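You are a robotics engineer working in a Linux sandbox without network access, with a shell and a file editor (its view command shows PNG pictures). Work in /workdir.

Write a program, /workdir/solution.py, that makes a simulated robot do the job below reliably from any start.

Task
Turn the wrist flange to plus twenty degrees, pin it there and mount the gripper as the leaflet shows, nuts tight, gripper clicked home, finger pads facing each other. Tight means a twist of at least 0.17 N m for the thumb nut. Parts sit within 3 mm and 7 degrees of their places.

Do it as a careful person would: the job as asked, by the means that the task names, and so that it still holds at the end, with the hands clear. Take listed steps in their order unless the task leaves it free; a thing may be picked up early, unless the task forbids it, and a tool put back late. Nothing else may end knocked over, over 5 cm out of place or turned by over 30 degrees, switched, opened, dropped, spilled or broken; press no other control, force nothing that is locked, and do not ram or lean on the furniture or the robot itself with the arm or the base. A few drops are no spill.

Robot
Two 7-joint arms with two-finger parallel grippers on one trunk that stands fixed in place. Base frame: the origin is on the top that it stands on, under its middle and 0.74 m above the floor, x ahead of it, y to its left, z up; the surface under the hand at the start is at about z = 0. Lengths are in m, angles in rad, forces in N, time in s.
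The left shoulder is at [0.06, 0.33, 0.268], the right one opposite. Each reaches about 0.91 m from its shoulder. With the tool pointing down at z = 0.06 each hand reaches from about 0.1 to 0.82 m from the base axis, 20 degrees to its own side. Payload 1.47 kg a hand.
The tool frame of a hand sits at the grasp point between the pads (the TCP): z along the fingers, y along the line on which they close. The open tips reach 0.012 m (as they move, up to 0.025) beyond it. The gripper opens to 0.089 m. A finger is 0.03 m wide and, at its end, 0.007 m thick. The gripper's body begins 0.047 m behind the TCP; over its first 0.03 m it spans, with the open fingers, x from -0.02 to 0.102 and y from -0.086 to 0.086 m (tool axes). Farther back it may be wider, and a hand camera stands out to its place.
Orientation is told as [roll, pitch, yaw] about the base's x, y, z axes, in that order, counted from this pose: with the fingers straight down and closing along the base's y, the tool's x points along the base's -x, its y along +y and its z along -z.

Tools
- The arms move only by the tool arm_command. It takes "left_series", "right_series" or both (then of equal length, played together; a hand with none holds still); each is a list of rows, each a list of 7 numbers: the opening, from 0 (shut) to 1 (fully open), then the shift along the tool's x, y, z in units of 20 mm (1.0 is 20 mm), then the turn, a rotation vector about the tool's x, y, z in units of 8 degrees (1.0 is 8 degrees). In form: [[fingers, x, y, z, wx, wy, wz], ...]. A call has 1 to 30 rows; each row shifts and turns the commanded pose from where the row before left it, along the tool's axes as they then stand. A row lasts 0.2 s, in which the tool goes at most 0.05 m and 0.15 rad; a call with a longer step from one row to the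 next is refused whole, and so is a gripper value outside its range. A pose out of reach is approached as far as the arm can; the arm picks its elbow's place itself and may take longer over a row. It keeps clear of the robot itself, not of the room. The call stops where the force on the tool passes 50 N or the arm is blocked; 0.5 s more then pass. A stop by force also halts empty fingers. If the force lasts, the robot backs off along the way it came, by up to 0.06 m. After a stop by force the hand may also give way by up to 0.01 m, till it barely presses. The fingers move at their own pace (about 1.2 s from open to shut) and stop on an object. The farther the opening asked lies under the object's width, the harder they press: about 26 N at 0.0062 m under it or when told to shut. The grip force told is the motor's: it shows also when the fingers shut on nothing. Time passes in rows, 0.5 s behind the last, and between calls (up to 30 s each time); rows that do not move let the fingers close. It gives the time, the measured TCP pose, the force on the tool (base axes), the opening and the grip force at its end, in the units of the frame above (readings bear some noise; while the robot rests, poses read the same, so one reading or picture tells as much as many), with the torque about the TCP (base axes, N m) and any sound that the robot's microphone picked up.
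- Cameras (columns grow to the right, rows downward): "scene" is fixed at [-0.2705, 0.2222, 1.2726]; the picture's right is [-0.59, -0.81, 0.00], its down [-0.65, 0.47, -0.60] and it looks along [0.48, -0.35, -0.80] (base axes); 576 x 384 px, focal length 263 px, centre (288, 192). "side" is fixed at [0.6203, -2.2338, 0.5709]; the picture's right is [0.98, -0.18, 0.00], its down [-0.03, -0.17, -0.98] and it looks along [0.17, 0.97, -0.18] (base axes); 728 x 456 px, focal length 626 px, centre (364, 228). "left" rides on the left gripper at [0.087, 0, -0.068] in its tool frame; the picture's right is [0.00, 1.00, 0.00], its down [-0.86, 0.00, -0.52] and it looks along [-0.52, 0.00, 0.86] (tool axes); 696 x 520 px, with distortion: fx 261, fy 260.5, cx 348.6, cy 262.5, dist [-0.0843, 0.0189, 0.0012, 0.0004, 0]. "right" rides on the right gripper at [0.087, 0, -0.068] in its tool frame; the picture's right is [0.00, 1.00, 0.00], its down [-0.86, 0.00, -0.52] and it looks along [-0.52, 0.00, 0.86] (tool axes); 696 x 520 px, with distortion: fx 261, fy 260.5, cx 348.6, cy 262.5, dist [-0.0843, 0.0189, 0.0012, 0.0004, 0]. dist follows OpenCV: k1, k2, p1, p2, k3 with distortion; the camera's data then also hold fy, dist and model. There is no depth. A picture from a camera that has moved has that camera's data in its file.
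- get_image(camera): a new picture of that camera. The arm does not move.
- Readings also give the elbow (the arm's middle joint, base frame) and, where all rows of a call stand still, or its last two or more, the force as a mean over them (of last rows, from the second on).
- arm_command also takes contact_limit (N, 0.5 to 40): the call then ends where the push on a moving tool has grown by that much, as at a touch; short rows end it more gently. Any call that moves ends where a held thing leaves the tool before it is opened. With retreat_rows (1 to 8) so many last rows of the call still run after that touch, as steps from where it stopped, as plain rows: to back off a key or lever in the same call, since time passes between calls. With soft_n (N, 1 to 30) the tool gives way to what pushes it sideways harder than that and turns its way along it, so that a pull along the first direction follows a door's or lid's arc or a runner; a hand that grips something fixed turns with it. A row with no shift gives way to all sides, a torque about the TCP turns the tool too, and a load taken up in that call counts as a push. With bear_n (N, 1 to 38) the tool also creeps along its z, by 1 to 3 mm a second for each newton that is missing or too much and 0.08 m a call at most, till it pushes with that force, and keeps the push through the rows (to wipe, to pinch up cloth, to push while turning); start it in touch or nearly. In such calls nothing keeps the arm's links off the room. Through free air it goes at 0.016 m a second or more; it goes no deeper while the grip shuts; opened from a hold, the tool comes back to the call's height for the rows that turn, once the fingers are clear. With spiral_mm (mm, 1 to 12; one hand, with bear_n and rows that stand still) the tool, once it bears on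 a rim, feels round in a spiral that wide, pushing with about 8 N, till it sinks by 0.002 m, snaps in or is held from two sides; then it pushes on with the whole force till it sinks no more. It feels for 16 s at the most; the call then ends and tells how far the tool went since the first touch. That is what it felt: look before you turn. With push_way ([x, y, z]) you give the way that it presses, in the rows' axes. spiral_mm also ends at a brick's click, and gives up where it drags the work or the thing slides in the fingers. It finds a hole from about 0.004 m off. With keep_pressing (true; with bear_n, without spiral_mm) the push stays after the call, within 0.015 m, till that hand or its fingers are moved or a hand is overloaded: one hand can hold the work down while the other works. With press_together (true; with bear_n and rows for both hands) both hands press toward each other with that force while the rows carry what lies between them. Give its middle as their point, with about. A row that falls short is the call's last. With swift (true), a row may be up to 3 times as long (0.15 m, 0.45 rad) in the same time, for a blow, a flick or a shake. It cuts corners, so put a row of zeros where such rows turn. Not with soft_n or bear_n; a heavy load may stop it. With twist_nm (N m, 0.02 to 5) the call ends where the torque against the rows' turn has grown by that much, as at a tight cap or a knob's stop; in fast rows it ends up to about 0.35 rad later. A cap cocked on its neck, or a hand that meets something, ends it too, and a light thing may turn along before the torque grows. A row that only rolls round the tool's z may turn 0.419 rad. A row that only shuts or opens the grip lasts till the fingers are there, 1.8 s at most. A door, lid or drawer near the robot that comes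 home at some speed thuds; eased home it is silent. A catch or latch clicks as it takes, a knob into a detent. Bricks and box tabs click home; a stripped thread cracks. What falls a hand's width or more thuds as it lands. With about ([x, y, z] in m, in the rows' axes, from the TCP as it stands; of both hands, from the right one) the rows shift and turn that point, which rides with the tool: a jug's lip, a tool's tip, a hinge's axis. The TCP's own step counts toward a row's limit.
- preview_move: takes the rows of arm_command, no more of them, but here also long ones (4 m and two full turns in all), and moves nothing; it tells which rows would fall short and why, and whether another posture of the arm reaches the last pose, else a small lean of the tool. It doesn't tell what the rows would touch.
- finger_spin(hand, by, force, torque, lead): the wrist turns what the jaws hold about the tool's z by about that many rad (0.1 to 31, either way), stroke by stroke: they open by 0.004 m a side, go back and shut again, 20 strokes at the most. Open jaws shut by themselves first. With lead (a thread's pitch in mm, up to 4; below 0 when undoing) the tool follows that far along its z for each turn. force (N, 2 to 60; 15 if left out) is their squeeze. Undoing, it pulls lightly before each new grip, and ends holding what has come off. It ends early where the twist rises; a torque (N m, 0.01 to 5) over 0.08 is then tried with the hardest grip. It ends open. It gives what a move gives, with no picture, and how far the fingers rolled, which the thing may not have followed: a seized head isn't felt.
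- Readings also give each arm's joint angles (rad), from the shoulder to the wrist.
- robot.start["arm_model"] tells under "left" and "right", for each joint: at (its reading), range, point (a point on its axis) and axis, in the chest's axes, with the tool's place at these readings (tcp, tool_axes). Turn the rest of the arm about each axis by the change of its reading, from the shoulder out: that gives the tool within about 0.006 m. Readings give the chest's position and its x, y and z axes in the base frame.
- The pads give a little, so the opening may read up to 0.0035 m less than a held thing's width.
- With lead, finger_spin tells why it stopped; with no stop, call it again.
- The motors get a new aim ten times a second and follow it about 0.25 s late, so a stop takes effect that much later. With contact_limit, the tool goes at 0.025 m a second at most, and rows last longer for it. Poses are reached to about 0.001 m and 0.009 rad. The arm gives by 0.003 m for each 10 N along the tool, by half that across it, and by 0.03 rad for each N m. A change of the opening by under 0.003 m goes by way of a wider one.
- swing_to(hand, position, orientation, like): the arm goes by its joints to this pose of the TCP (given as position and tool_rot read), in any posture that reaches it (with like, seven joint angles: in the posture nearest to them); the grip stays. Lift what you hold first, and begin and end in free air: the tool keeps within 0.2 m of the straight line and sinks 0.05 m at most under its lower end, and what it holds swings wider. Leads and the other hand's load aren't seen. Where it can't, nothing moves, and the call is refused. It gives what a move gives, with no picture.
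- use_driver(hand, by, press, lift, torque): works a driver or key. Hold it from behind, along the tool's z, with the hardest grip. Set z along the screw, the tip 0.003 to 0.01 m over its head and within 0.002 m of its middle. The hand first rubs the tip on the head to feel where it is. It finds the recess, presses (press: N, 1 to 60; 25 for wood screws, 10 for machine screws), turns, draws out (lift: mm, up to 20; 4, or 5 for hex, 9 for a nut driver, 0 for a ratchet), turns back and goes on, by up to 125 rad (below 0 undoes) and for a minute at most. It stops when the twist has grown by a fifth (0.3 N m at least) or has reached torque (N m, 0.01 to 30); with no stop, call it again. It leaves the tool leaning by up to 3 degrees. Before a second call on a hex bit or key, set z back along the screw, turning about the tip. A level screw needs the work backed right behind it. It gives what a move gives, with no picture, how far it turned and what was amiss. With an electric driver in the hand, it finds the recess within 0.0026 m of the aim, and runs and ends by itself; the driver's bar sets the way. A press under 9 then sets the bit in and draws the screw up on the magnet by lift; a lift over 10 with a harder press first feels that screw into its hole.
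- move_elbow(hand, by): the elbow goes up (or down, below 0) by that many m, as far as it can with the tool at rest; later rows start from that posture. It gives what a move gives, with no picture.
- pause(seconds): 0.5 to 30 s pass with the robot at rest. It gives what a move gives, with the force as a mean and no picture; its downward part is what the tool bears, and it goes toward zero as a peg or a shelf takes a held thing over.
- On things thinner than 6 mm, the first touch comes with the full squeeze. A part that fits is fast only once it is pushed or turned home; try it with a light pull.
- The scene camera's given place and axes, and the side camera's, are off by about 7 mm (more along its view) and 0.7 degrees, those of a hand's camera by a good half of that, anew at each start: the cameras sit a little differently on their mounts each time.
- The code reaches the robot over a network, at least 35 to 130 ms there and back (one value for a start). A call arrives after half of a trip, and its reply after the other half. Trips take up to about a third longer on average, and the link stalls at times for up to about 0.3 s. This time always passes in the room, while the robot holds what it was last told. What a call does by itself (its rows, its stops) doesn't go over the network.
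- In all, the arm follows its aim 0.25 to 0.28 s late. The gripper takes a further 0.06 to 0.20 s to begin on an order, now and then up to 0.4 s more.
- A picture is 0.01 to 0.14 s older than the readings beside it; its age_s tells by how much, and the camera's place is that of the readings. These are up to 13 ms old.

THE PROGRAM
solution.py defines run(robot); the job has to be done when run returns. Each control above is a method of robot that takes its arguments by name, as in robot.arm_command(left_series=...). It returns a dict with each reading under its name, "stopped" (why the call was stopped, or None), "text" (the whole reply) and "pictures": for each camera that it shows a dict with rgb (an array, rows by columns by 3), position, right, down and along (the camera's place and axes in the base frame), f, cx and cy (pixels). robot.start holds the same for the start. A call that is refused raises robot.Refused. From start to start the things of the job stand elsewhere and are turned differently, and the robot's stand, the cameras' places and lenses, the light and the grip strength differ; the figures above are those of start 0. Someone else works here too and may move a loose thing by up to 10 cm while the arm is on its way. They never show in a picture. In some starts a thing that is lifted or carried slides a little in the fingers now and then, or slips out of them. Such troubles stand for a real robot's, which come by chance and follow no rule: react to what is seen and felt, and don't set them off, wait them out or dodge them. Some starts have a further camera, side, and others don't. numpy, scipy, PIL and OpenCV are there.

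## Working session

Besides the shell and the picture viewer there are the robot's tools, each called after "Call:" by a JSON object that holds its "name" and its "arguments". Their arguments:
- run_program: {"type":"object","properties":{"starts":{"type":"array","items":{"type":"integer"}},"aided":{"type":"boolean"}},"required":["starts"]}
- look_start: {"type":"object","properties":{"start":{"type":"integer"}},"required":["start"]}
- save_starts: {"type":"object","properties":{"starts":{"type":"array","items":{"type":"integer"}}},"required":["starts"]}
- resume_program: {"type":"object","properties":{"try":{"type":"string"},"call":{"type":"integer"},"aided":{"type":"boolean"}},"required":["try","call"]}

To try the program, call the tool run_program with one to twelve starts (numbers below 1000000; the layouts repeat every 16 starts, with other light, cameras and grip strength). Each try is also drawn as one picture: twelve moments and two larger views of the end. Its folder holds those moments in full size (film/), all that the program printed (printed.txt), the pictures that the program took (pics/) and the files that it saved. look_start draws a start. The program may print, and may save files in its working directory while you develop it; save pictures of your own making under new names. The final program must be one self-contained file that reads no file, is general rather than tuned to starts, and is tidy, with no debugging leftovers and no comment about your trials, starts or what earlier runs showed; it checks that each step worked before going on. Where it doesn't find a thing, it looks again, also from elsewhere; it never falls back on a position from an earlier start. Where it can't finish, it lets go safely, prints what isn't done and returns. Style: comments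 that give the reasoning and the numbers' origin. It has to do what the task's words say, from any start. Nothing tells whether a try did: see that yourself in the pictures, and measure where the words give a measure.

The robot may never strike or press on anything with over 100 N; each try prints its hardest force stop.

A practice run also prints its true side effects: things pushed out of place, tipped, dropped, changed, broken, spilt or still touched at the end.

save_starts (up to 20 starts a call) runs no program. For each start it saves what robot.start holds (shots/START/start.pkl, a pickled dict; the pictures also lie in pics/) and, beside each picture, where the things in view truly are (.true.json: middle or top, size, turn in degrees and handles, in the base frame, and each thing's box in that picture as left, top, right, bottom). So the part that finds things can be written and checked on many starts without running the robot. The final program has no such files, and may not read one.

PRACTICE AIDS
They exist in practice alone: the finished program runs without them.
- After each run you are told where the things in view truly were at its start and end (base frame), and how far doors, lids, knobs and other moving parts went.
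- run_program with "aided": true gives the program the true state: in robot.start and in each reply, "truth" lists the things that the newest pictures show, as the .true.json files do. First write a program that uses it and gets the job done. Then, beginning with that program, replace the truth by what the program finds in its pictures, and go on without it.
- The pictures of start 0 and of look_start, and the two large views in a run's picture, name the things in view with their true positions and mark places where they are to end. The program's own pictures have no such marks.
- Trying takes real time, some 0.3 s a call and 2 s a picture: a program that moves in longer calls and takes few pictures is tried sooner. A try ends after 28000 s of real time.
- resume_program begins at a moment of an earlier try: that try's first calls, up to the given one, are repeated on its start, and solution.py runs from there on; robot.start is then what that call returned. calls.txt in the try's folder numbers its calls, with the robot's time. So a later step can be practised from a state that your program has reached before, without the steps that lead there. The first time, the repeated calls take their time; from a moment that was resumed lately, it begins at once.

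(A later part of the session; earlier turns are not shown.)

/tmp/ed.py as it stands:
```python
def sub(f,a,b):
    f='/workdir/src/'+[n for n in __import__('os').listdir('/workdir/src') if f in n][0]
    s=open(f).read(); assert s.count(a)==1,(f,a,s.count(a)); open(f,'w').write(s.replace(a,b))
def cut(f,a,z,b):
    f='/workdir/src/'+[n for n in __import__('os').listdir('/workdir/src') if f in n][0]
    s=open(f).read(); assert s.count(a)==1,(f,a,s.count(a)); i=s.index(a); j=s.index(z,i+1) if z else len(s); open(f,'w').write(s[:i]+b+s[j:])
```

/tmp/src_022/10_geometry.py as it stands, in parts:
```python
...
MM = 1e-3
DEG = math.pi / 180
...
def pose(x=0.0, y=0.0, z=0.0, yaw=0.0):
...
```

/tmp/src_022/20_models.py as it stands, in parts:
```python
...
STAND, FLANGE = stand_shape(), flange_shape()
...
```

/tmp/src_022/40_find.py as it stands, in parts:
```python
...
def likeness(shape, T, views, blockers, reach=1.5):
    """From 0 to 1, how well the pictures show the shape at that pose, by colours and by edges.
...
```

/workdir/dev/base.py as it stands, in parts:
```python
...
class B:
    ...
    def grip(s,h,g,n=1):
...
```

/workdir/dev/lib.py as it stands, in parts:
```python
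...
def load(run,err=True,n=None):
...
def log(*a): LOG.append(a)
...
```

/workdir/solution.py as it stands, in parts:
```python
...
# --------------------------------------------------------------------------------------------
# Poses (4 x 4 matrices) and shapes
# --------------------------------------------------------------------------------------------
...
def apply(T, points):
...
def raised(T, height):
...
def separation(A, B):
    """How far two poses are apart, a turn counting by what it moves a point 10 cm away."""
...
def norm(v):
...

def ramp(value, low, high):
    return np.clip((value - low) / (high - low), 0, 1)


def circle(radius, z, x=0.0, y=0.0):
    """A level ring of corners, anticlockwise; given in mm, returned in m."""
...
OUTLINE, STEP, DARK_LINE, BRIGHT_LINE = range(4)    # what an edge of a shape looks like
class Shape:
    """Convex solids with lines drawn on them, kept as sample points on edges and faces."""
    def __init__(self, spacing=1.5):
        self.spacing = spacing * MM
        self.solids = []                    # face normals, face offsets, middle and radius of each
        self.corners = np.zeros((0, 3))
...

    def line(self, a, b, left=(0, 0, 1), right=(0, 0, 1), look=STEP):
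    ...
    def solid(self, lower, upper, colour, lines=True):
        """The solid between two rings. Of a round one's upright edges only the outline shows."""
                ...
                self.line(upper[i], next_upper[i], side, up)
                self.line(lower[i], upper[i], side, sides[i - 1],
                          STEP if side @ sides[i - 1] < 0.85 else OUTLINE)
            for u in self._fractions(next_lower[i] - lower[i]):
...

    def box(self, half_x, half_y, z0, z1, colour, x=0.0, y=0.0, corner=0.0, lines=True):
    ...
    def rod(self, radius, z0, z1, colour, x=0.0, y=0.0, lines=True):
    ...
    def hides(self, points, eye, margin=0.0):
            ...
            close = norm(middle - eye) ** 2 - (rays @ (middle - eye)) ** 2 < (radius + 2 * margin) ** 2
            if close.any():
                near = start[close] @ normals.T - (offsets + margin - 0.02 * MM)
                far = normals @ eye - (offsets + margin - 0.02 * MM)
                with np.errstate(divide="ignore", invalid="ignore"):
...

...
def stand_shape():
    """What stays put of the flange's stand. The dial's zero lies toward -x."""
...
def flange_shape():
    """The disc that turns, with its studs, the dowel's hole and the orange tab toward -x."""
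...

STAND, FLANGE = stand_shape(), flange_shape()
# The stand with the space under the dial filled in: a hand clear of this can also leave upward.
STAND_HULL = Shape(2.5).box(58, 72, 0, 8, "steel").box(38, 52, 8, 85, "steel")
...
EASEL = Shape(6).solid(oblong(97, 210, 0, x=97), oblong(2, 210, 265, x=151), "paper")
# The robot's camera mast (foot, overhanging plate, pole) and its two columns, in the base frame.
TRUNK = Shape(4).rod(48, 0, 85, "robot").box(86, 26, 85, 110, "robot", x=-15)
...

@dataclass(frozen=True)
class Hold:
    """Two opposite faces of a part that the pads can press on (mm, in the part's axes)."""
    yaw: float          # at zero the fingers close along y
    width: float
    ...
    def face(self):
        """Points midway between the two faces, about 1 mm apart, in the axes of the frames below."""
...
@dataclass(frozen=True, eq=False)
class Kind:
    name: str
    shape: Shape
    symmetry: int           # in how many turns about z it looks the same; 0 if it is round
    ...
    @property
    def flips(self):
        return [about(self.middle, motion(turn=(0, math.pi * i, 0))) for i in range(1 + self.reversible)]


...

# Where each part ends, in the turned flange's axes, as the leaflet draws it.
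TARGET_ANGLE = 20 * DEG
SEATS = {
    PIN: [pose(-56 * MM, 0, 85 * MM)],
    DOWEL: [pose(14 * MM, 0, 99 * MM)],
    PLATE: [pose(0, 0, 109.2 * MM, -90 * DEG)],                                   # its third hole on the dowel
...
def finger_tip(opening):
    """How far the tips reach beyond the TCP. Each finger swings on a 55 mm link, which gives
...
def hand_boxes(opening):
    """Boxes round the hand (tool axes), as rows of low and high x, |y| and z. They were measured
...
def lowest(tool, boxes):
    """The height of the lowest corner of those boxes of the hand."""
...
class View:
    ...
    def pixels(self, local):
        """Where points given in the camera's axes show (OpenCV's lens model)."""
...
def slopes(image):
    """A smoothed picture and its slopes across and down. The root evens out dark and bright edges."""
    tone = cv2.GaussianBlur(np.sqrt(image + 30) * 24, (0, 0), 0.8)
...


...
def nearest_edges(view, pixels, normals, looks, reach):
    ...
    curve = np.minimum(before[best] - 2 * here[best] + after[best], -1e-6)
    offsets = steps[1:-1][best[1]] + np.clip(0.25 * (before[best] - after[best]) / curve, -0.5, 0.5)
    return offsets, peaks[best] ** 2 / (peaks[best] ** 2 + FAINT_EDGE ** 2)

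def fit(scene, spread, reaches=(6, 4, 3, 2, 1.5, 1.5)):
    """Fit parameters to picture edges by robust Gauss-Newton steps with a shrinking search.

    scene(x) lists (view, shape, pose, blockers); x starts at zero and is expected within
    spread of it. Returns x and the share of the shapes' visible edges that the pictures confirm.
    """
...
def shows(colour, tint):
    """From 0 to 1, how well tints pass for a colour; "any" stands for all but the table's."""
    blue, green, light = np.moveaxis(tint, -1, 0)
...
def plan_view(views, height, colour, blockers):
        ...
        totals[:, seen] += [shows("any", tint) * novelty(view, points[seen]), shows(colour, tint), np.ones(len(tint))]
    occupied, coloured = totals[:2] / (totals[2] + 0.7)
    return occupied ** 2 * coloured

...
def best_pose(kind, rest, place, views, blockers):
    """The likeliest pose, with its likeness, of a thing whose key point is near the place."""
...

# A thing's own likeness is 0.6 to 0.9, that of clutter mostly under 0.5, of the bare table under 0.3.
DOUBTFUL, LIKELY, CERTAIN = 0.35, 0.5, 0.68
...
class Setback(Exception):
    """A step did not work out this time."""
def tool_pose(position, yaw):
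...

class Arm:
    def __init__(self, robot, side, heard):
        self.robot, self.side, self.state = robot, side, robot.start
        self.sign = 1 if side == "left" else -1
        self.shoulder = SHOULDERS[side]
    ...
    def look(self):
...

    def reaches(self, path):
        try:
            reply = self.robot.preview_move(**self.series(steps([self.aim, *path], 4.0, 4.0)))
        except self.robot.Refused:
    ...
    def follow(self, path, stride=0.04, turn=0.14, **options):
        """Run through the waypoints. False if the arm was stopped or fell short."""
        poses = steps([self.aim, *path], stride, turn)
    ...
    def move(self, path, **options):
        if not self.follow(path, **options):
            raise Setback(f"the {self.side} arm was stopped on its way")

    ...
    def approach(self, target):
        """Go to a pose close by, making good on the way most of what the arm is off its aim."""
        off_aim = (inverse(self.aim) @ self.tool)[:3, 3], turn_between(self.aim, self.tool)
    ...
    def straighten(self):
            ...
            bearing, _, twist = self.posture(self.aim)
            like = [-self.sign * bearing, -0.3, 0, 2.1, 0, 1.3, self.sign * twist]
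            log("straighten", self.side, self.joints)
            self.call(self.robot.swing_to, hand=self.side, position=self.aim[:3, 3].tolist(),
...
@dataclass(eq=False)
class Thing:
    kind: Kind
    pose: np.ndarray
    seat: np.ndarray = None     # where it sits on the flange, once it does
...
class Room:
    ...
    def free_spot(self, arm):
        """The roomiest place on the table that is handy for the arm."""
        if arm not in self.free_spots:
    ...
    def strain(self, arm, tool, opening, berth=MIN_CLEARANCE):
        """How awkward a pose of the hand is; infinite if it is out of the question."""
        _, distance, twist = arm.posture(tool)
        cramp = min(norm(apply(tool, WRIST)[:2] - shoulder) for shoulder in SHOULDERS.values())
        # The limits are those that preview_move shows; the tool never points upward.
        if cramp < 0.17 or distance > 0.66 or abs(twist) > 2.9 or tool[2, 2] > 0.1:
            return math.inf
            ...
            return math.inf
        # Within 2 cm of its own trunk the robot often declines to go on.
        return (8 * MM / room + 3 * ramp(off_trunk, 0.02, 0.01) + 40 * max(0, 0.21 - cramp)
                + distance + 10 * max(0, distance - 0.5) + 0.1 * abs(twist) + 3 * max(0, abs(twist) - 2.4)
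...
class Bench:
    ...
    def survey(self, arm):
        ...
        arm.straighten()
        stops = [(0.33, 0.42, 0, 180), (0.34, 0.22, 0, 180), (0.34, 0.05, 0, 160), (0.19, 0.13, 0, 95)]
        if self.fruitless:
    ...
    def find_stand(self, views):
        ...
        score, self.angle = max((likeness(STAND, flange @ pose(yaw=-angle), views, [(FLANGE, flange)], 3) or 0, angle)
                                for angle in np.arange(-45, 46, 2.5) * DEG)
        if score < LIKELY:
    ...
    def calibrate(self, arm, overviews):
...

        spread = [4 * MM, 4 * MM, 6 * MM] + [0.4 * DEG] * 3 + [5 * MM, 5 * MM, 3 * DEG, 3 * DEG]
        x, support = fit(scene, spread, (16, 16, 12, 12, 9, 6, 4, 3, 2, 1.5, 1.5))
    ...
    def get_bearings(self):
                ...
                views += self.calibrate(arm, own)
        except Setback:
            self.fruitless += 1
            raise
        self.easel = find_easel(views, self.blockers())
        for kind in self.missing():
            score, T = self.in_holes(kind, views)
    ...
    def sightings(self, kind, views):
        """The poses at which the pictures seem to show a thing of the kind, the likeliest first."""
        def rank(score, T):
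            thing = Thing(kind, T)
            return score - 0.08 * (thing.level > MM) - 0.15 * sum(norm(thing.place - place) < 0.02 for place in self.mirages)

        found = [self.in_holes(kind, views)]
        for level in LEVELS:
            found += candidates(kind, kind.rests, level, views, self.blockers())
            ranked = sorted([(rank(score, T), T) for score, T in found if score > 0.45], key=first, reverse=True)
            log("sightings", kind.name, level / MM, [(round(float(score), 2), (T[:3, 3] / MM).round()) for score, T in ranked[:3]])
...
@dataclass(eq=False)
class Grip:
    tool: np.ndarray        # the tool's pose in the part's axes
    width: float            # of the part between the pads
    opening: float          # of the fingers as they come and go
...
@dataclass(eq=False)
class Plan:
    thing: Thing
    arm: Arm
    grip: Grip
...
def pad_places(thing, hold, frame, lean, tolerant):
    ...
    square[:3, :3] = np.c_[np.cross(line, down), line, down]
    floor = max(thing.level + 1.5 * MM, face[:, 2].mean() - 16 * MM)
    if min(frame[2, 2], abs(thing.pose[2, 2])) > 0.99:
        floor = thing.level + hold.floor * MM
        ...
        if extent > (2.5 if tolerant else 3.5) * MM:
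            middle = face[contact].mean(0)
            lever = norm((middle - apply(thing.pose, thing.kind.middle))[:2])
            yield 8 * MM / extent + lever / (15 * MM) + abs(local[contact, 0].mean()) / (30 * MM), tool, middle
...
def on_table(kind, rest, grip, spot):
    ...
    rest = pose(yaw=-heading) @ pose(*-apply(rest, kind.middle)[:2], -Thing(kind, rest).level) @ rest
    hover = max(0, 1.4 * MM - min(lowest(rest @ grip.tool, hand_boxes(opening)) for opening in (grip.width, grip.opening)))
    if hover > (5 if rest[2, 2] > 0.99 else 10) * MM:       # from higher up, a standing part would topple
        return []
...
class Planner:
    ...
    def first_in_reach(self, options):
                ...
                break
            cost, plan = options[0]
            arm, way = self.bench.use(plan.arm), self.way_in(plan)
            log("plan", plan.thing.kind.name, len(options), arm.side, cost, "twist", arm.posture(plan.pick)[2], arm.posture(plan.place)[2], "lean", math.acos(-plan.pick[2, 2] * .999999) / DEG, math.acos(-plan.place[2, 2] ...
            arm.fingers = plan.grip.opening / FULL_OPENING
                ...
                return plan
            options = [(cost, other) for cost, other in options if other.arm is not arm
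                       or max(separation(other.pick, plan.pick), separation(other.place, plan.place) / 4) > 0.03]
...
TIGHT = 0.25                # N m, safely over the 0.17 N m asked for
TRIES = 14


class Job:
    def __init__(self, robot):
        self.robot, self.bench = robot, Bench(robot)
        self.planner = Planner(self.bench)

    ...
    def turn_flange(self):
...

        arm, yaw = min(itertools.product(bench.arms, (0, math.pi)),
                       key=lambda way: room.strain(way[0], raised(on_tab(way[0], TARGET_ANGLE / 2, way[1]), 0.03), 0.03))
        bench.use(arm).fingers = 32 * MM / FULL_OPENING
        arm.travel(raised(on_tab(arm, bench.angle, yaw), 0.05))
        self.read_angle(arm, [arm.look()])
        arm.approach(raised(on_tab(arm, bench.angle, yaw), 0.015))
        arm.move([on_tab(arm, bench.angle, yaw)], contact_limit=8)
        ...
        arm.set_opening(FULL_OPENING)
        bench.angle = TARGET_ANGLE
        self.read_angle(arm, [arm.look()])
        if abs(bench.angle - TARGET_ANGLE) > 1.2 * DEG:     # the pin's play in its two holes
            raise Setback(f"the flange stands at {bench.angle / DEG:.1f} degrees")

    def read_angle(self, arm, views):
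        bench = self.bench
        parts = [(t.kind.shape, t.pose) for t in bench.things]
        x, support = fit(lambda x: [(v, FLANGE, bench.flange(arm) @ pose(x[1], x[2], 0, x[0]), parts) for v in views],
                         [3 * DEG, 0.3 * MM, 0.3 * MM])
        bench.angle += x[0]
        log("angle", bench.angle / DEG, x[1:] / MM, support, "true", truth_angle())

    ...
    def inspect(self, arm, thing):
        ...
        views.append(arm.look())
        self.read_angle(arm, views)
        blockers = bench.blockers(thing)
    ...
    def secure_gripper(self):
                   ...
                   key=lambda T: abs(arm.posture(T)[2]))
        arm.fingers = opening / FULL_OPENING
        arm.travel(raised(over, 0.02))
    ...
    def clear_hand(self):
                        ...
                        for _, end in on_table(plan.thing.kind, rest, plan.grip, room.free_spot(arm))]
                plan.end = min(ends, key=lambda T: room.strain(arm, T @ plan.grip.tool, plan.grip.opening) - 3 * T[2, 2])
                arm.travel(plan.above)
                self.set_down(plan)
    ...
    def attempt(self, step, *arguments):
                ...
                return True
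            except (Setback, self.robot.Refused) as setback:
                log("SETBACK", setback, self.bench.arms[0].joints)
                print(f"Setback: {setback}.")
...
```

```bash
cd /workdir; cat > /tmp/ang.py <<'E'
exec(open('/workdir/dev/lib.py').read())
cv2.setNumThreads(1)
import re
for run in sys.argv[1:]:
    vs=load(run,n=20); L=open(f'/workdir/runs/{run}/log.txt').read()
    cal=re.findall(r'calib (\w+) \[.*?\] \[.*?\] \[(.*?)\] (\S+) (\S+)',L)
    ang=re.findall(r'angle (\S+)',L)[:2]
    out=[]
    for v in vs[18:20]:
        c=cal[v.side]; st=pose(*np.array(c[1].split(),float)*MM,0,float(c[2])*DEG)
        A=np.arange(-45,46,2.5); t0=time.time()
        sc=np.array([likeness(FLANGE,st@pose(yaw=a*DEG),[v],[],3) or 0 for a in A])
        b=sc.argmax(); out.append((A[b],round(sc[b],2),round(sc[abs(A-A[b])>6].max(),2),round(time.time()-t0,1)))
    print(run,ang,[tuple(map(float,o)) for o in out])
E
python3 /tmp/ang.py $(cd runs; ls -d 021_* 018_*)
```

```text
018_start0 ['0.11', '19.96'] [(0.0, 0.96, 0.85, 0.3), (20.0, 0.96, 0.84, 0.3)]
018_start1 ['0.47', '18.95'] [(0.0, 0.95, 0.83, 0.2), (20.0, 0.94, 0.83, 0.2)]
018_start10 ['-0.15', '19.81'] [(0.0, 0.93, 0.82, 0.3), (20.0, 0.95, 0.83, 0.3)]
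018_start13 ['-0.38', '19.92'] [(0.0, 0.93, 0.82, 0.3), (20.0, 0.95, 0.84, 0.3)]
018_start2 ['0.24', '20.37'] [(0.0, 0.93, 0.82, 0.3), (20.0, 0.92, 0.82, 0.3)]
018_start3 ['0.13', '20.15'] [(0.0, 0.95, 0.84, 0.2), (20.0, 0.95, 0.82, 0.2)]
018_start4 ['-0.06', '20.23'] [(0.0, 0.97, 0.86, 0.2), (20.0, 0.96, 0.85, 0.2)]
018_start5 ['0.11', '20.03'] [(0.0, 0.88, 0.78, 0.3), (20.0, 0.93, 0.82, 0.3)]
018_start6 ['0.25', '20.03'] [(0.0, 0.92, 0.81, 0.3), (20.0, 0.94, 0.84, 0.3)]
018_start7 ['0.08', '20.39'] [(0.0, 0.94, 0.83, 0.3), (20.0, 0.95, 0.84, 0.2)]
021_start32 ['0.02', '20.18'] [(0.0, 0.97, 0.86, 0.3), (20.0, 0.95, 0.85, 0.3)]
021_start33 ['0.12', '19.94'] [(0.0, 0.97, 0.86, 0.2), (20.0, 0.95, 0.85, 0.2)]
021_start40 ['0.03', '19.94'] [(0.0, 0.97, 0.86, 0.2), (20.0, 0.95, 0.84, 0.3)]
021_start42 ['-0.04', '20.13'] [(0.0, 0.96, 0.86, 0.3), (20.0, 0.96, 0.85, 0.2)]
021_start44 ['-0.01', '20.14'] [(0.0, 0.95, 0.85, 0.3), (20.0, 0.95, 0.83, 0.3)]
021_start50 ['0.25', '19.93'] [(0.0, 0.95, 0.84, 0.3), (20.0, 0.96, 0.84, 0.2)]
021_start51 ['0.11', '20.1'] [(0.0, 0.95, 0.83, 0.3), (20.0, 0.95, 0.83, 0.3)]
021_start53 ['0.08', '19.85'] [(0.0, 0.97, 0.86, 0.2), (20.0, 0.96, 0.85, 0.2)]
021_start54 ['0.18', '19.97'] [(0.0, 0.96, 0.85, 0.2), (20.0, 0.96, 0.84, 0.2)]
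021_start62 ['0.13', '19.84'] [(0.0, 0.95, 0.84, 0.2), (20.0, 0.95, 0.84, 0.3)]
```

```bash
cd /workdir; cat > src/00_head.py <<'E'
"""Turn the wrist flange to +20 degrees, pin it there and mount the air gripper on it.

The steps follow the leaflet: flange, index pin, dowel, adapter plate, two thumb nuts, gripper,
two fingers with their pads inward.

Seeing    Only the hand cameras are used, since the fixed ones show a part as a few pixels. Each
          thing has a model of its shape and colours, which is searched for in several pictures
          and then fitted to their edges. The cameras sit a few millimetres off their stated
          places, more than the parts' play, so they are first calibrated on the flange's stand.
Gripping  For each part, the grips of both arms are ranked by how much room they leave, where the
          part lies and where it has to go. The best one that the robot's preview confirms is used.
Checking  A part is looked at just before it is gripped, felt into its seat, and measured there in
          new pictures. After a setback, such as a part that was moved or has slipped out, the hand
          is cleared, the part is looked for anew and the step is repeated.

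Lengths are in m and angles in rad unless a number is multiplied by MM or DEG, or a comment says
otherwise. Poses are 4 x 4 matrices in the base frame.
"""

E
python3 - <<'E'
exec(open('/tmp/ed.py').read())
# geometry
sub('10_','# Poses (4 x 4 matrices) and shapes','# Poses and shapes')
sub('10_','''def ramp(value, low, high):
''','''def ramp(value, low, high):
    """A soft threshold: 0 at low, 1 at high."""
''')
sub('10_','''        self.spacing = spacing * MM
''','''        self.spacing = spacing * MM         # of the points on edges; those on faces lie twice as far apart
''')
sub('10_','''                self.line(lower[i], upper[i], side, sides[i - 1],
                          STEP if side @ sides[i - 1] < 0.85 else OUTLINE)''','''                sharp = side @ sides[i - 1] < math.cos(32 * DEG)
                self.line(lower[i], upper[i], side, sides[i - 1], STEP if sharp else OUTLINE)''')
sub('10_','''            if close.any():
                near''','''            if close.any():
                # The line of sight cuts a convex solid if it is inside all its faces at once.
                near''')
# models
sub('20_','''STAND, FLANGE = stand_shape(), flange_shape()
''','''def trunk_shape():
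    """The robot's camera mast (foot, overhanging plate, pole), and its two columns with their
    cables, in the base frame."""
    shape = Shape(4).rod(48, 0, 85, "robot").box(86, 26, 85, 110, "robot", x=-15)
    shape.solid(circle(18, 110, -8), circle(18, 600, -115), "robot")
    for side in (1, -1):
        shape.rod(64, 0, 330, "robot", 60, side * 330).box(50, 45, 0, 60, "robot", -30, side * 350)
    return shape


STAND, FLANGE, TRUNK = stand_shape(), flange_shape(), trunk_shape()
''')
cut('20_',"# The robot's camera mast (foot, overhanging plate, pole) and its two","\n\n@dataclass(frozen=True)\nclass Hold","")
sub('20_','''class Kind:
    name: str''','''class Kind:
    """A sort of thing: how it looks, how it can be held, how it goes in and how it can lie."""
    name: str''')
sub('20_','''    def flips(self):
''','''    def flips(self):
        """As it is and, if either end may go in first, end over end."""
''')
# view
sub('30_','''    """A smoothed picture and its slopes across and down. The root evens out dark and bright edges."""''',
'''    """A smoothed picture and its slopes across and down. The root evens out dark and bright edges;
    it is scaled to keep the slopes of mid grey."""''')
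sub('30_','''    offsets = steps[1:-1][best[1]] + np.clip(0.25 * (before[best] - after[best]) / curve, -0.5, 0.5)
''','''    vertex = np.clip(0.25 * (before[best] - after[best]) / curve, -0.5, 0.5)     # of the parabola through the peak
    offsets = steps[1:-1][best[1]] + vertex
''')
sub('30_','''    scene(x) lists (view, shape, pose, blockers); x starts at zero and is expected within
    spread of it. Returns x and the share of the shapes' visible edges that the pictures confirm.''',
'''    scene(x) lists (view, shape, pose, blockers); x starts at zero and is expected within spread
    of it; the reaches of the search are in pixels. Returns x and the share of the shapes' visible
    edges that the pictures confirm.''')
# find
sub('40_','''    """From 0 to 1, how well tints pass for a colour; "any" stands for all but the table's."""''',
'''    """From 0 to 1, how well tints pass for a colour; "any" stands for all but the table's. Each
    threshold spans the gap between the tints of that paint, lit or shaded, and of its neighbours."""''')
sub('40_','''    occupied, coloured = totals[:2] / (totals[2] + 0.7)
''','''    occupied, coloured = totals[:2] / (totals[2] + 0.7)     # a cell that few pictures show counts for less
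''')
sub('40_','''# A thing's own likeness is 0.6 to 0.9, that of clutter mostly under 0.5, of the bare table under 0.3.''',
'''# Glare and shadows hide some of a thing's colour and edges, which leaves it a likeness of 0.6 to
# 0.9. Clutter matches about half of either at most, the bare table under a third.''')
# arm
sub('50_','''class Arm:
    def __init__''','''class Arm:
    """Moves one arm along waypoints in the base frame, and keeps its newest readings."""

    def __init__''')
sub('50_','''    def reaches(self, path):
''','''    def reaches(self, path):
        """Whether the robot's preview finds all of the path in reach."""
''')
sub('50_','''        """Run through the waypoints. False if the arm was stopped or fell short."""''',
'''        """Run through the waypoints. False if the arm was stopped or fell short. The rows stay
        under the robot's limits of 0.05 m and 0.15 rad a row and 30 rows a call."""''')
sub('50_','''            raise Setback(f"the {self.side} arm was stopped on its way")''',
'''            raise Setback(f"the {self.side} arm did not get through ({self.state['stopped'] or 'out of reach'})")''')
sub('50_','''        """Go to a pose close by, making good on the way most of what the arm is off its aim."""''',
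'''        """Go to a pose close by, making good on the way most of the 1 mm that the arm is off its
        aim. Not all of it, since the readings bear some noise."""''')
sub('50_','''            like = [-self.sign * bearing, -0.3, 0, 2.1, 0, 1.3, self.sign * twist]
''','''            like = [-self.sign * bearing, -0.3, 0, 2.1, 0, 1.3, self.sign * twist]     # in one plane, elbow up
''')
# bench
sub('60_','''class Thing:
    kind: Kind''','''class Thing:
    """A thing that has been found."""
    kind: Kind''')
sub('60_','''        """The roomiest place on the table that is handy for the arm."""''',
'''        """The roomiest place on the table that is handy for the arm, and well away from the table's
        sides. With 12 cm all round, the hand can come from any side."""''')
sub('60_','''        """How awkward a pose of the hand is; infinite if it is out of the question."""''',
'''        """How awkward a pose of the hand is; infinite if it is out of the question. All costs are
        on one scale, on which 1 stands for 8 mm of room, or for a lean of about 40 degrees."""''')
sub('60_','''        # The limits are those that preview_move shows; the tool never points upward.
''','''        # By the arm model, the wrist comes no nearer to a shoulder, and the arm stretches no farther;
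        # the last joint stops at 3.05 rad. The tool never points upward.
''')
sub('60_','''        # Within 2 cm of its own trunk the robot often declines to go on.
        return (8 * MM / room + 3 * ramp(off_trunk, 0.02, 0.01) + 40 * max(0, 0.21 - cramp)''',
'''        # The cost rises toward each of those limits, and toward the trunk, which the robot keeps off.
        return (8 * MM / room + 3 * ramp(off_trunk, 0.02, 0.01) + 40 * max(0, 0.22 - cramp)''')
sub('60_','''        stops = [(0.33, 0.42, 0, 180)''','''        # x, y, extra height and yaw in degrees. The pictures overlap by more than half, so that
        # each part shows from several sides; the last one looks between the column and the mast.
        stops = [(0.33, 0.42, 0, 180)''')
sub('60_','''        spread = [4 * MM, 4 * MM, 6 * MM] +''','''        # The camera's stated error, then that of the stand's pose as the overviews gave it.
        spread = [4 * MM, 4 * MM, 6 * MM] +''')
sub('60_','''        def rank(score, T):
            thing = Thing(kind, T)
            return score - 0.08 * (thing.level > MM) - 0.15 * sum(norm(thing.place - place) < 0.02 for place in self.mirages)
''','''        def rank(score, T):
            """The table is a likelier place than a ledge, and one that has misled before is least so."""
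            thing = Thing(kind, T)
            misled = sum(norm(thing.place - place) < 0.02 for place in self.mirages)
            return score - 0.08 * (thing.level > MM) - 0.15 * misled
''')
sub('60_','''if score > 0.45], key''','''if score > 0.9 * LIKELY], key''')
# plan
sub('70_','''class Grip:
''','''class Grip:
    """One way of holding a part."""
''')
sub('70_','''class Plan:
''','''class Plan:
    """Which arm takes a part, how, and where to."""
''')
sub('70_','''    floor = max(thing.level + 1.5 * MM, face[:, 2].mean() - 16 * MM)
''','''    floor = max(thing.level + 1.5 * MM, face[:, 2].mean() - 16 * MM)     # the pads are 42 mm long
''')
sub('70_','''            middle = face[contact].mean(0)
''','''            # A part turns between the pads if their contact is short, or far from under its weight.
            middle = face[contact].mean(0)
''')
sub('70_','''    hover = max(0, 1.4 * MM - min(lowest(rest @ grip.tool, hand_boxes(opening)) for opening in (grip.width, grip.opening)))
''','''    tips = min(lowest(rest @ grip.tool, hand_boxes(opening)) for opening in (grip.width, grip.opening))
    hover = max(0, 1.4 * MM - tips)
''')
sub('70_','''            cost, plan = options[0]
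''','''            _, plan = options[0]
''')
sub('70_','''arm.side, cost, "twist"''','''arm.side, options[0][0], "twist"''')
sub('70_','''            options = [(cost, other) for cost, other in options if''','''            # Plans much like this one would fall short as well.
            options = [(cost, other) for cost, other in options if''')
# job
sub('80_','''TRIES = 14
''','''TRIES = 14                  # of one step; righting a fallen part can take four of them
''')
sub('80_','''class Job:
    def __init__''','''class Job:
    """The steps of the job. Each raises a Setback unless it has seen or felt that it worked."""

    def __init__''')
sub('80_','''        self.read_angle(arm, [arm.look()])
        arm.approach(raised(on_tab''','''        self.find_angle(arm)
        arm.approach(raised(on_tab''')
sub('80_','''        bench.angle = TARGET_ANGLE
        self.read_angle(arm, [arm.look()])
''','''        self.find_angle(arm)
''')
sub('80_','''    def read_angle(self, arm, views):
        bench = self.bench''','''    def find_angle(self, arm):
        """Read the flange's angle from a new picture, wherever on the dial it stands."""
        stand, views = self.bench.stand_for[arm], [arm.look()]
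        self.bench.angle = max(DIAL, key=lambda angle: likeness(FLANGE, stand @ pose(yaw=angle), views, [], 3) or 0)
        self.refine_angle(arm, views)

    def refine_angle(self, arm, views):
        bench = self.bench''')
sub('80_','self.read_angle(arm, views)','self.refine_angle(arm, views)')
sub('80_','''        x, support = fit(lambda x: [(v, FLANGE, bench.flange(arm) @ pose(x[1], x[2], 0, x[0]), parts) for v in views],
                         [3''','''        x, _ = fit(lambda x: [(view, FLANGE, bench.flange(arm) @ pose(x[1], x[2], 0, x[0]), parts) for view in views],
                   [3''')
sub('80_','x[1:] / MM, support, "true"','x[1:] / MM, "true"')
sub('60_','for angle in np.arange(-45, 46, 2.5) * DEG)','for angle in DIAL)')
sub('20_','''# Where each part ends, in the turned flange's axes, as the leaflet draws it.
TARGET_ANGLE = 20 * DEG
''','''TARGET_ANGLE = 20 * DEG
DIAL = np.arange(-45, 46, 2.5) * DEG        # angles over the dial's range, two for each of its strokes
# Where each part ends, in the turned flange's axes, in the leaflet's order and as it draws them.
''')
sub('80_','''                plan.end = min(ends, key=lambda T: room.strain(arm, T @ plan.grip.tool, plan.grip.opening) - 3 * T[2, 2])
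''','''                # Upright if that is handy, else as it lay, and at worst back where it was.
                plan.end = min(ends, default=plan.thing.pose,
                               key=lambda T: room.strain(arm, T @ plan.grip.tool, plan.grip.opening) - 3 * T[2, 2])
''')
sub('80_','''            except (Setback, self.robot.Refused) as setback:
''','''            except (Setback, self.robot.Refused, ValueError, IndexError) as setback:
                # The last two are numpy's answer to pictures that show nothing to work on.
''')
E
cat > mk.sh <<'E'
#!/bin/bash
cd /workdir
if [ $# = 0 ]; then cat src/*.py | grep -v '^\s*log(' > solution.py
else cat src/*.py $(for a in "$@"; do echo dev/$a.py; done) > solution.py; fi
python3 -c "import runpy;runpy.run_path('solution.py')" && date
E
./mk.sh; awk 'length>120{print FILENAME": "FNR": "length}' solution.py; grep -n -B1 -A3 '^$' solution.py | awk 'NR<0'; python3 - <<'E'
import re
s=open('/workdir/solution.py').read()
print([s[:m.start()].count('\n') for m in re.finditer(r'\n\n\n\n',s)])
E
python3 -c "
import pickle
s=pickle.load(open('/workdir/shots/0/start.pkl','rb')); print(s.keys())"
```

```text
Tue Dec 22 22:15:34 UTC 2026
solution.py: 1335: 121
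solution.py: 1360: 121
solution.py: 1463: 121
solution.py: 1516: 121
solution.py: 1558: 123
solution.py: 1646: 121
solution.py: 1868: 123
[641]
dict_keys(['stopped', 'text', 'time', 'left_position', 'left_tool_rot', 'left_force', 'left_ft_torque', 'left_gripper_width', 'left_gripper_force', 'left_joint angles', 'left_elbow', 'right_position', 'right_tool_rot', 'right_force', 'right_ft_torque', 'right_gripper_width', 'right_gripper_force', 'right_joint angles', 'right_elbow', 'chest position', 'chest axes', 'pictures', 'arm_model'])
```

```bash
cd /workdir; awk 'length>120{print FNR": "$0}' solution.py; sed -i -e :a -e '/^\n*$/{$d;N;ba' -e '}' src/30_view.py; tail -c 60 src/30_view.py | od -c | tail -3; (OMP_NUM_THREADS=1 python3 /tmp/t.py 0 1 2 3 4 5 6 7 > /tmp/ta.txt & OMP_NUM_THREADS=1 python3 /tmp/t.py 8 9 10 11 12 13 14 15 > /tmp/tb.txt; wait); cat /tmp/ta.txt /tmp/tb.txt; python3 /tmp/replay.py 018_start1
```

```text
1335:         found = [best_pose(kind, raised(rest, level), place, views, blockers) for level in levels for rest in kind.rests]
1360:             ranked = sorted([(rank(score, T), T) for score, T in found if score > 0.9 * LIKELY], key=first, reverse=True)
1463:                 central = norm(apply(back, middle)[:2]) < 8 * MM and lowest(flip @ back @ tool, hand_boxes(span)[:1]) > 0
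1516:             if any(separation(pick, plan.pick) < 0.015 and (plan.grip.square or not grip.square) for _, plan in options):
1558:         return [(8 + cost, T, None) for rest in rests for cost, T in on_table(thing.kind, rest, grip, room.free_spot(arm))]
1646:                        key=lambda way: room.strain(way[0], raised(on_tab(way[0], TARGET_ANGLE / 2, way[1]), 0.03), 0.03))
1868:         over = min((self.bench.flange(arm) @ tool_pose((0, 0, top + finger_tip(opening)), yaw * DEG) for yaw in (90, -90)),
0000040               r   e   t   u   r   n       x   ,       f   l   o
0000060   a   t   (   s   u   p   p   o   r   t   )  \n
0000074
0 0  plate n7 l c6.2 g0.7 lean 30,30 tw 0.7,-0.2 room 20,3 op60 seat 0s
0 1 mb nut n27 r c4.5 g1.4 lean 0,0 tw 0.0,0.8 room 6,10 op37 seat 14s
0 31s
1 0  plate n6 r c5.7 g0.3 lean 0,0 tw 1.9,-2.4 room 50,3 op60 seat 0s
1 1 mb nut n6 l c10.8 g1.5 lean 15,15 tw -2.0,0.0 room 2,10 op37 seat 14s
1 1 finger n60 r c7.7 g1.6 lean 15,15 tw -2.0,-0.1 room 21,50 op29 TABLE1.0 h0.0 13s
1 42s
2 15s
3 0  plate n6 r c6.6 g0.5 lean 15,15 tw 0.3,0.7 room 21,3 op60 seat 0s
3 0 mb nut n60 l c5.2 g1.5 lean 30,30 tw 0.6,-0.6 room 16,10 op37 seat 4s
3 20s
4 0 finger n3 l c7.3 g0.3 lean 30,30 tw -0.8,1.1 room 5,8 op30 seat 0s
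4 10s
5 0 mb nut n2 l c8.4 g1.5 lean 15,15 tw -1.2,0.1 room 5,10 op37 seat 1s
5 11s
6 18s
7 16s
8 1 mb nut n2 l c10.0 g1.2 lean 0,0 tw -2.1,-0.0 room 2,10 op37 seat 14s
8 31s
9 22s
10 0 mb nut n25 l c6.9 g1.5 lean 30,30 tw -1.5,0.0 room 7,10 op37 seat 2s
10 14s
11 16s
12 1  plate n60 l c9.4 g2.7 lean 30,30 tw -0.5,1.6 room 21,50 op60 TABLE1.0 h0.0 5s
12 25s
13 12s
14 14s
15 0  plate n3 l c7.3 g0.7 lean 30,30 tw 1.7,-0.3 room 5,3 op60 seat 0s
15 15s
018_start1 missing [] maxerr 1.8 22s [] [0.61, 0.17, 0, 0]
```

```bash
cd /workdir; for d in runs/017_* runs/018_* runs/021_*; do grep -m1 'candidate wrist' $d/log.txt | awk '{printf "%s ", $7}'; done; echo; for k in 'adapter plate' 'air gripper' 'pin block' 'index pin' 'thumb nut' 'gripper finger'; do echo -n "$k: "; grep -h "candidate $k" runs/021_*/log.txt runs/018_*/log.txt | awk '{print $7}' | sort -n | tr '\n' ' '; echo; done; grep -h calib runs/021_*/log.txt runs/018_*/log.txt runs/017_*/log.txt | awk '{print $NF}' | sort -n | head -8 | tr '\n' ' '; echo; grep -h inspect runs/021_*/log.txt runs/018_*/log.txt | sed 's/.*inspect //; s/\[.*\] \(\S*\) \(\S*\) true.*/\2/' | sort | awk '{k=$1$2; if (c[$1]++<3) print}' | tr '\n' ';'
```

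```text
0.71 0.66 0.67 0.68 0.69 0.8 0.78 0.85 0.9 0.86 0.74 0.75 0.75 0.61 0.78 0.86 0.75 0.76 0.66 0.78 0.79 0.83 0.65 0.64 0.77 0.7 0.73 0.79 0.78 0.67 0.73 0.62 
adapter plate: 0.86 0.87 0.87 0.88 0.89 0.89 0.89 0.89 0.9 0.9 0.9 0.9 0.9 0.9 0.9 0.9 0.9 0.91 0.92 0.92 
air gripper: 0.74 0.76 0.76 0.77 0.77 0.77 0.78 0.78 0.78 0.79 0.79 0.79 0.79 0.8 0.81 0.81 0.81 0.82 0.82 0.84 
pin block: 0.85 0.85 0.85 0.86 0.87 0.87 0.87 0.87 0.87 0.88 0.88 0.89 0.9 0.9 0.9 0.9 0.9 0.91 0.91 0.92 
index pin: 0.77 0.78 0.78 0.78 0.79 0.8 0.8 0.81 0.81 0.81 0.82 0.82 0.83 0.83 0.83 0.83 0.83 0.84 0.84 0.85 
thumb nut: 0.67 0.69 0.72 0.75 0.75 0.76 0.76 0.77 0.77 0.77 0.78 0.78 0.79 0.79 0.79 0.8 0.8 0.81 0.81 0.81 0.81 0.81 0.81 0.82 0.82 0.83 0.83 0.83 0.84 0.84 0.84 0.85 0.85 0.85 0.86 0.86 0.86 0.87 0.87 0.88 
gripper finger: 0.32 0.46 0.66 0.66 0.69 0.69 0.7 0.7 0.7 0.71 0.71 0.71 0.71 0.71 0.72 0.72 0.72 0.72 0.72 0.73 0.73 0.73 0.74 0.74 0.75 0.75 0.75 0.75 0.76 0.76 0.76 0.77 0.77 0.77 0.77 0.77 0.77 0.78 0.78 0.78 0.79 0.79 0.79 0.8 
0.76 0.77 0.77 0.77 0.78 0.78 0.78 0.78 
adapter plate 0.87;adapter plate 0.88;adapter plate 0.88;air gripper 0.77;air gripper 0.77;air gripper 0.77;dowel 0.75;dowel 0.79;dowel 0.79;gripper finger 0.75;gripper finger 0.76;gripper finger 0.77;index pin 0.73;index pin 0.76;index pin 0.76;thumb nut 0.78;thumb nut 0.78;thumb nut 0.78;
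```

```bash
cd /workdir; python3 - <<'E'
exec(open('/tmp/ed.py').read())
sub('60_','''        found = [best_pose(kind, raised(rest, level), place, views, blockers) for level in levels for rest in kind.rests]
''','''        found = [best_pose(kind, raised(rest, level), place, views, blockers)
                 for level in levels for rest in kind.rests]
''')
sub('60_','''            ranked = sorted([(rank(score, T), T) for score, T in found if score > 0.9 * LIKELY], key=first, reverse=True)
''','''            ranked = sorted([(rank(score, T), T) for score, T in found if score > 0.9 * LIKELY], key=first)[::-1]
''')
sub('70_','''                central = norm(apply(back, middle)[:2]) < 8 * MM and lowest(flip @ back @ tool, hand_boxes(span)[:1]) > 0
                square = central and not skew
''','''                foot_free = lowest(flip @ back @ tool, hand_boxes(span)[:1]) > 0
                square = foot_free and norm(apply(back, middle)[:2]) < 8 * MM and not skew
''')
sub('70_','''            if any(separation(pick, plan.pick) < 0.015 and (plan.grip.square or not grip.square) for _, plan in options):
''','''            if any(separation(pick, plan.pick) < 0.015 for _, plan in options if plan.grip.square or not grip.square):
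''')
sub('70_','''        return [(8 + cost, T, None) for rest in rests for cost, T in on_table(thing.kind, rest, grip, room.free_spot(arm))]
''','''        return [(8 + cost, T, None) for rest in rests
                for cost, T in on_table(thing.kind, rest, grip, room.free_spot(arm))]
''')
cut('80_','''        arm, yaw = min(itertools.product(bench.arms, (0, math.pi)),''','''        bench.use(arm).fingers = 32''','''        _, arm, yaw = min(((room.strain(arm, raised(on_tab(arm, TARGET_ANGLE / 2, yaw), 0.03), 0.03), arm, yaw)
                           for arm in bench.arms for yaw in (0, math.pi)), key=first)
''')
cut('80_','''        over = min((self.bench.flange(arm) @ tool_pose''','''        arm.fingers = opening / FULL''','''        ways = [self.bench.flange(arm) @ tool_pose((0, 0, top + finger_tip(opening)), yaw * DEG) for yaw in (90, -90)]
        over = min(ways, key=lambda T: abs(arm.posture(T)[2]))
''')
sub('60_','''        except Setback:
            self.fruitless += 1
            raise''','''        except Setback:
            self.fruitless += 1
            self.arms[0].rise()
            self.use(self.arms[1])      # the other camera looks first next time
            raise''')
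E
./mk.sh; awk 'length>120{print FNR": "$0}' solution.py; wc solution.py; python3 /tmp/replay.py 018_start1; python3 /tmp/t.py 12; ./mk.sh debug; rm -rf /tmp/src_023; cp -r src /tmp/src_023; free -m; df -h /workdir | tail -1
```

```text
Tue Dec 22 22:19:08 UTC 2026
 1941 12431 95995 solution.py
018_start1 missing [] maxerr 1.8 26s [] [0.61, 0.17, 0, 0]
12 1  plate n60 l c9.4 g2.7 lean 30,30 tw -0.5,1.6 room 21,50 op60 TABLE1.0 h0.0 4s
12 19s
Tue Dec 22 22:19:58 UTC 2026
               total        used        free      shared  buff/cache   available
Mem:            3984         402        3233          13         583        3582
Swap:              0           0           0
/dev/vda        252G  5.4G   76G   7% /
```

```bash
cd /workdir; python3 - <<'E'
exec(open('/tmp/ed.py').read())
sub('60_','''            self.arms[0].rise()
''','')
E
./mk.sh debug; rm -rf /tmp/src_023; cp -r src /tmp/src_023
```

```text
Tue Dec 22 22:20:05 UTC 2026
```

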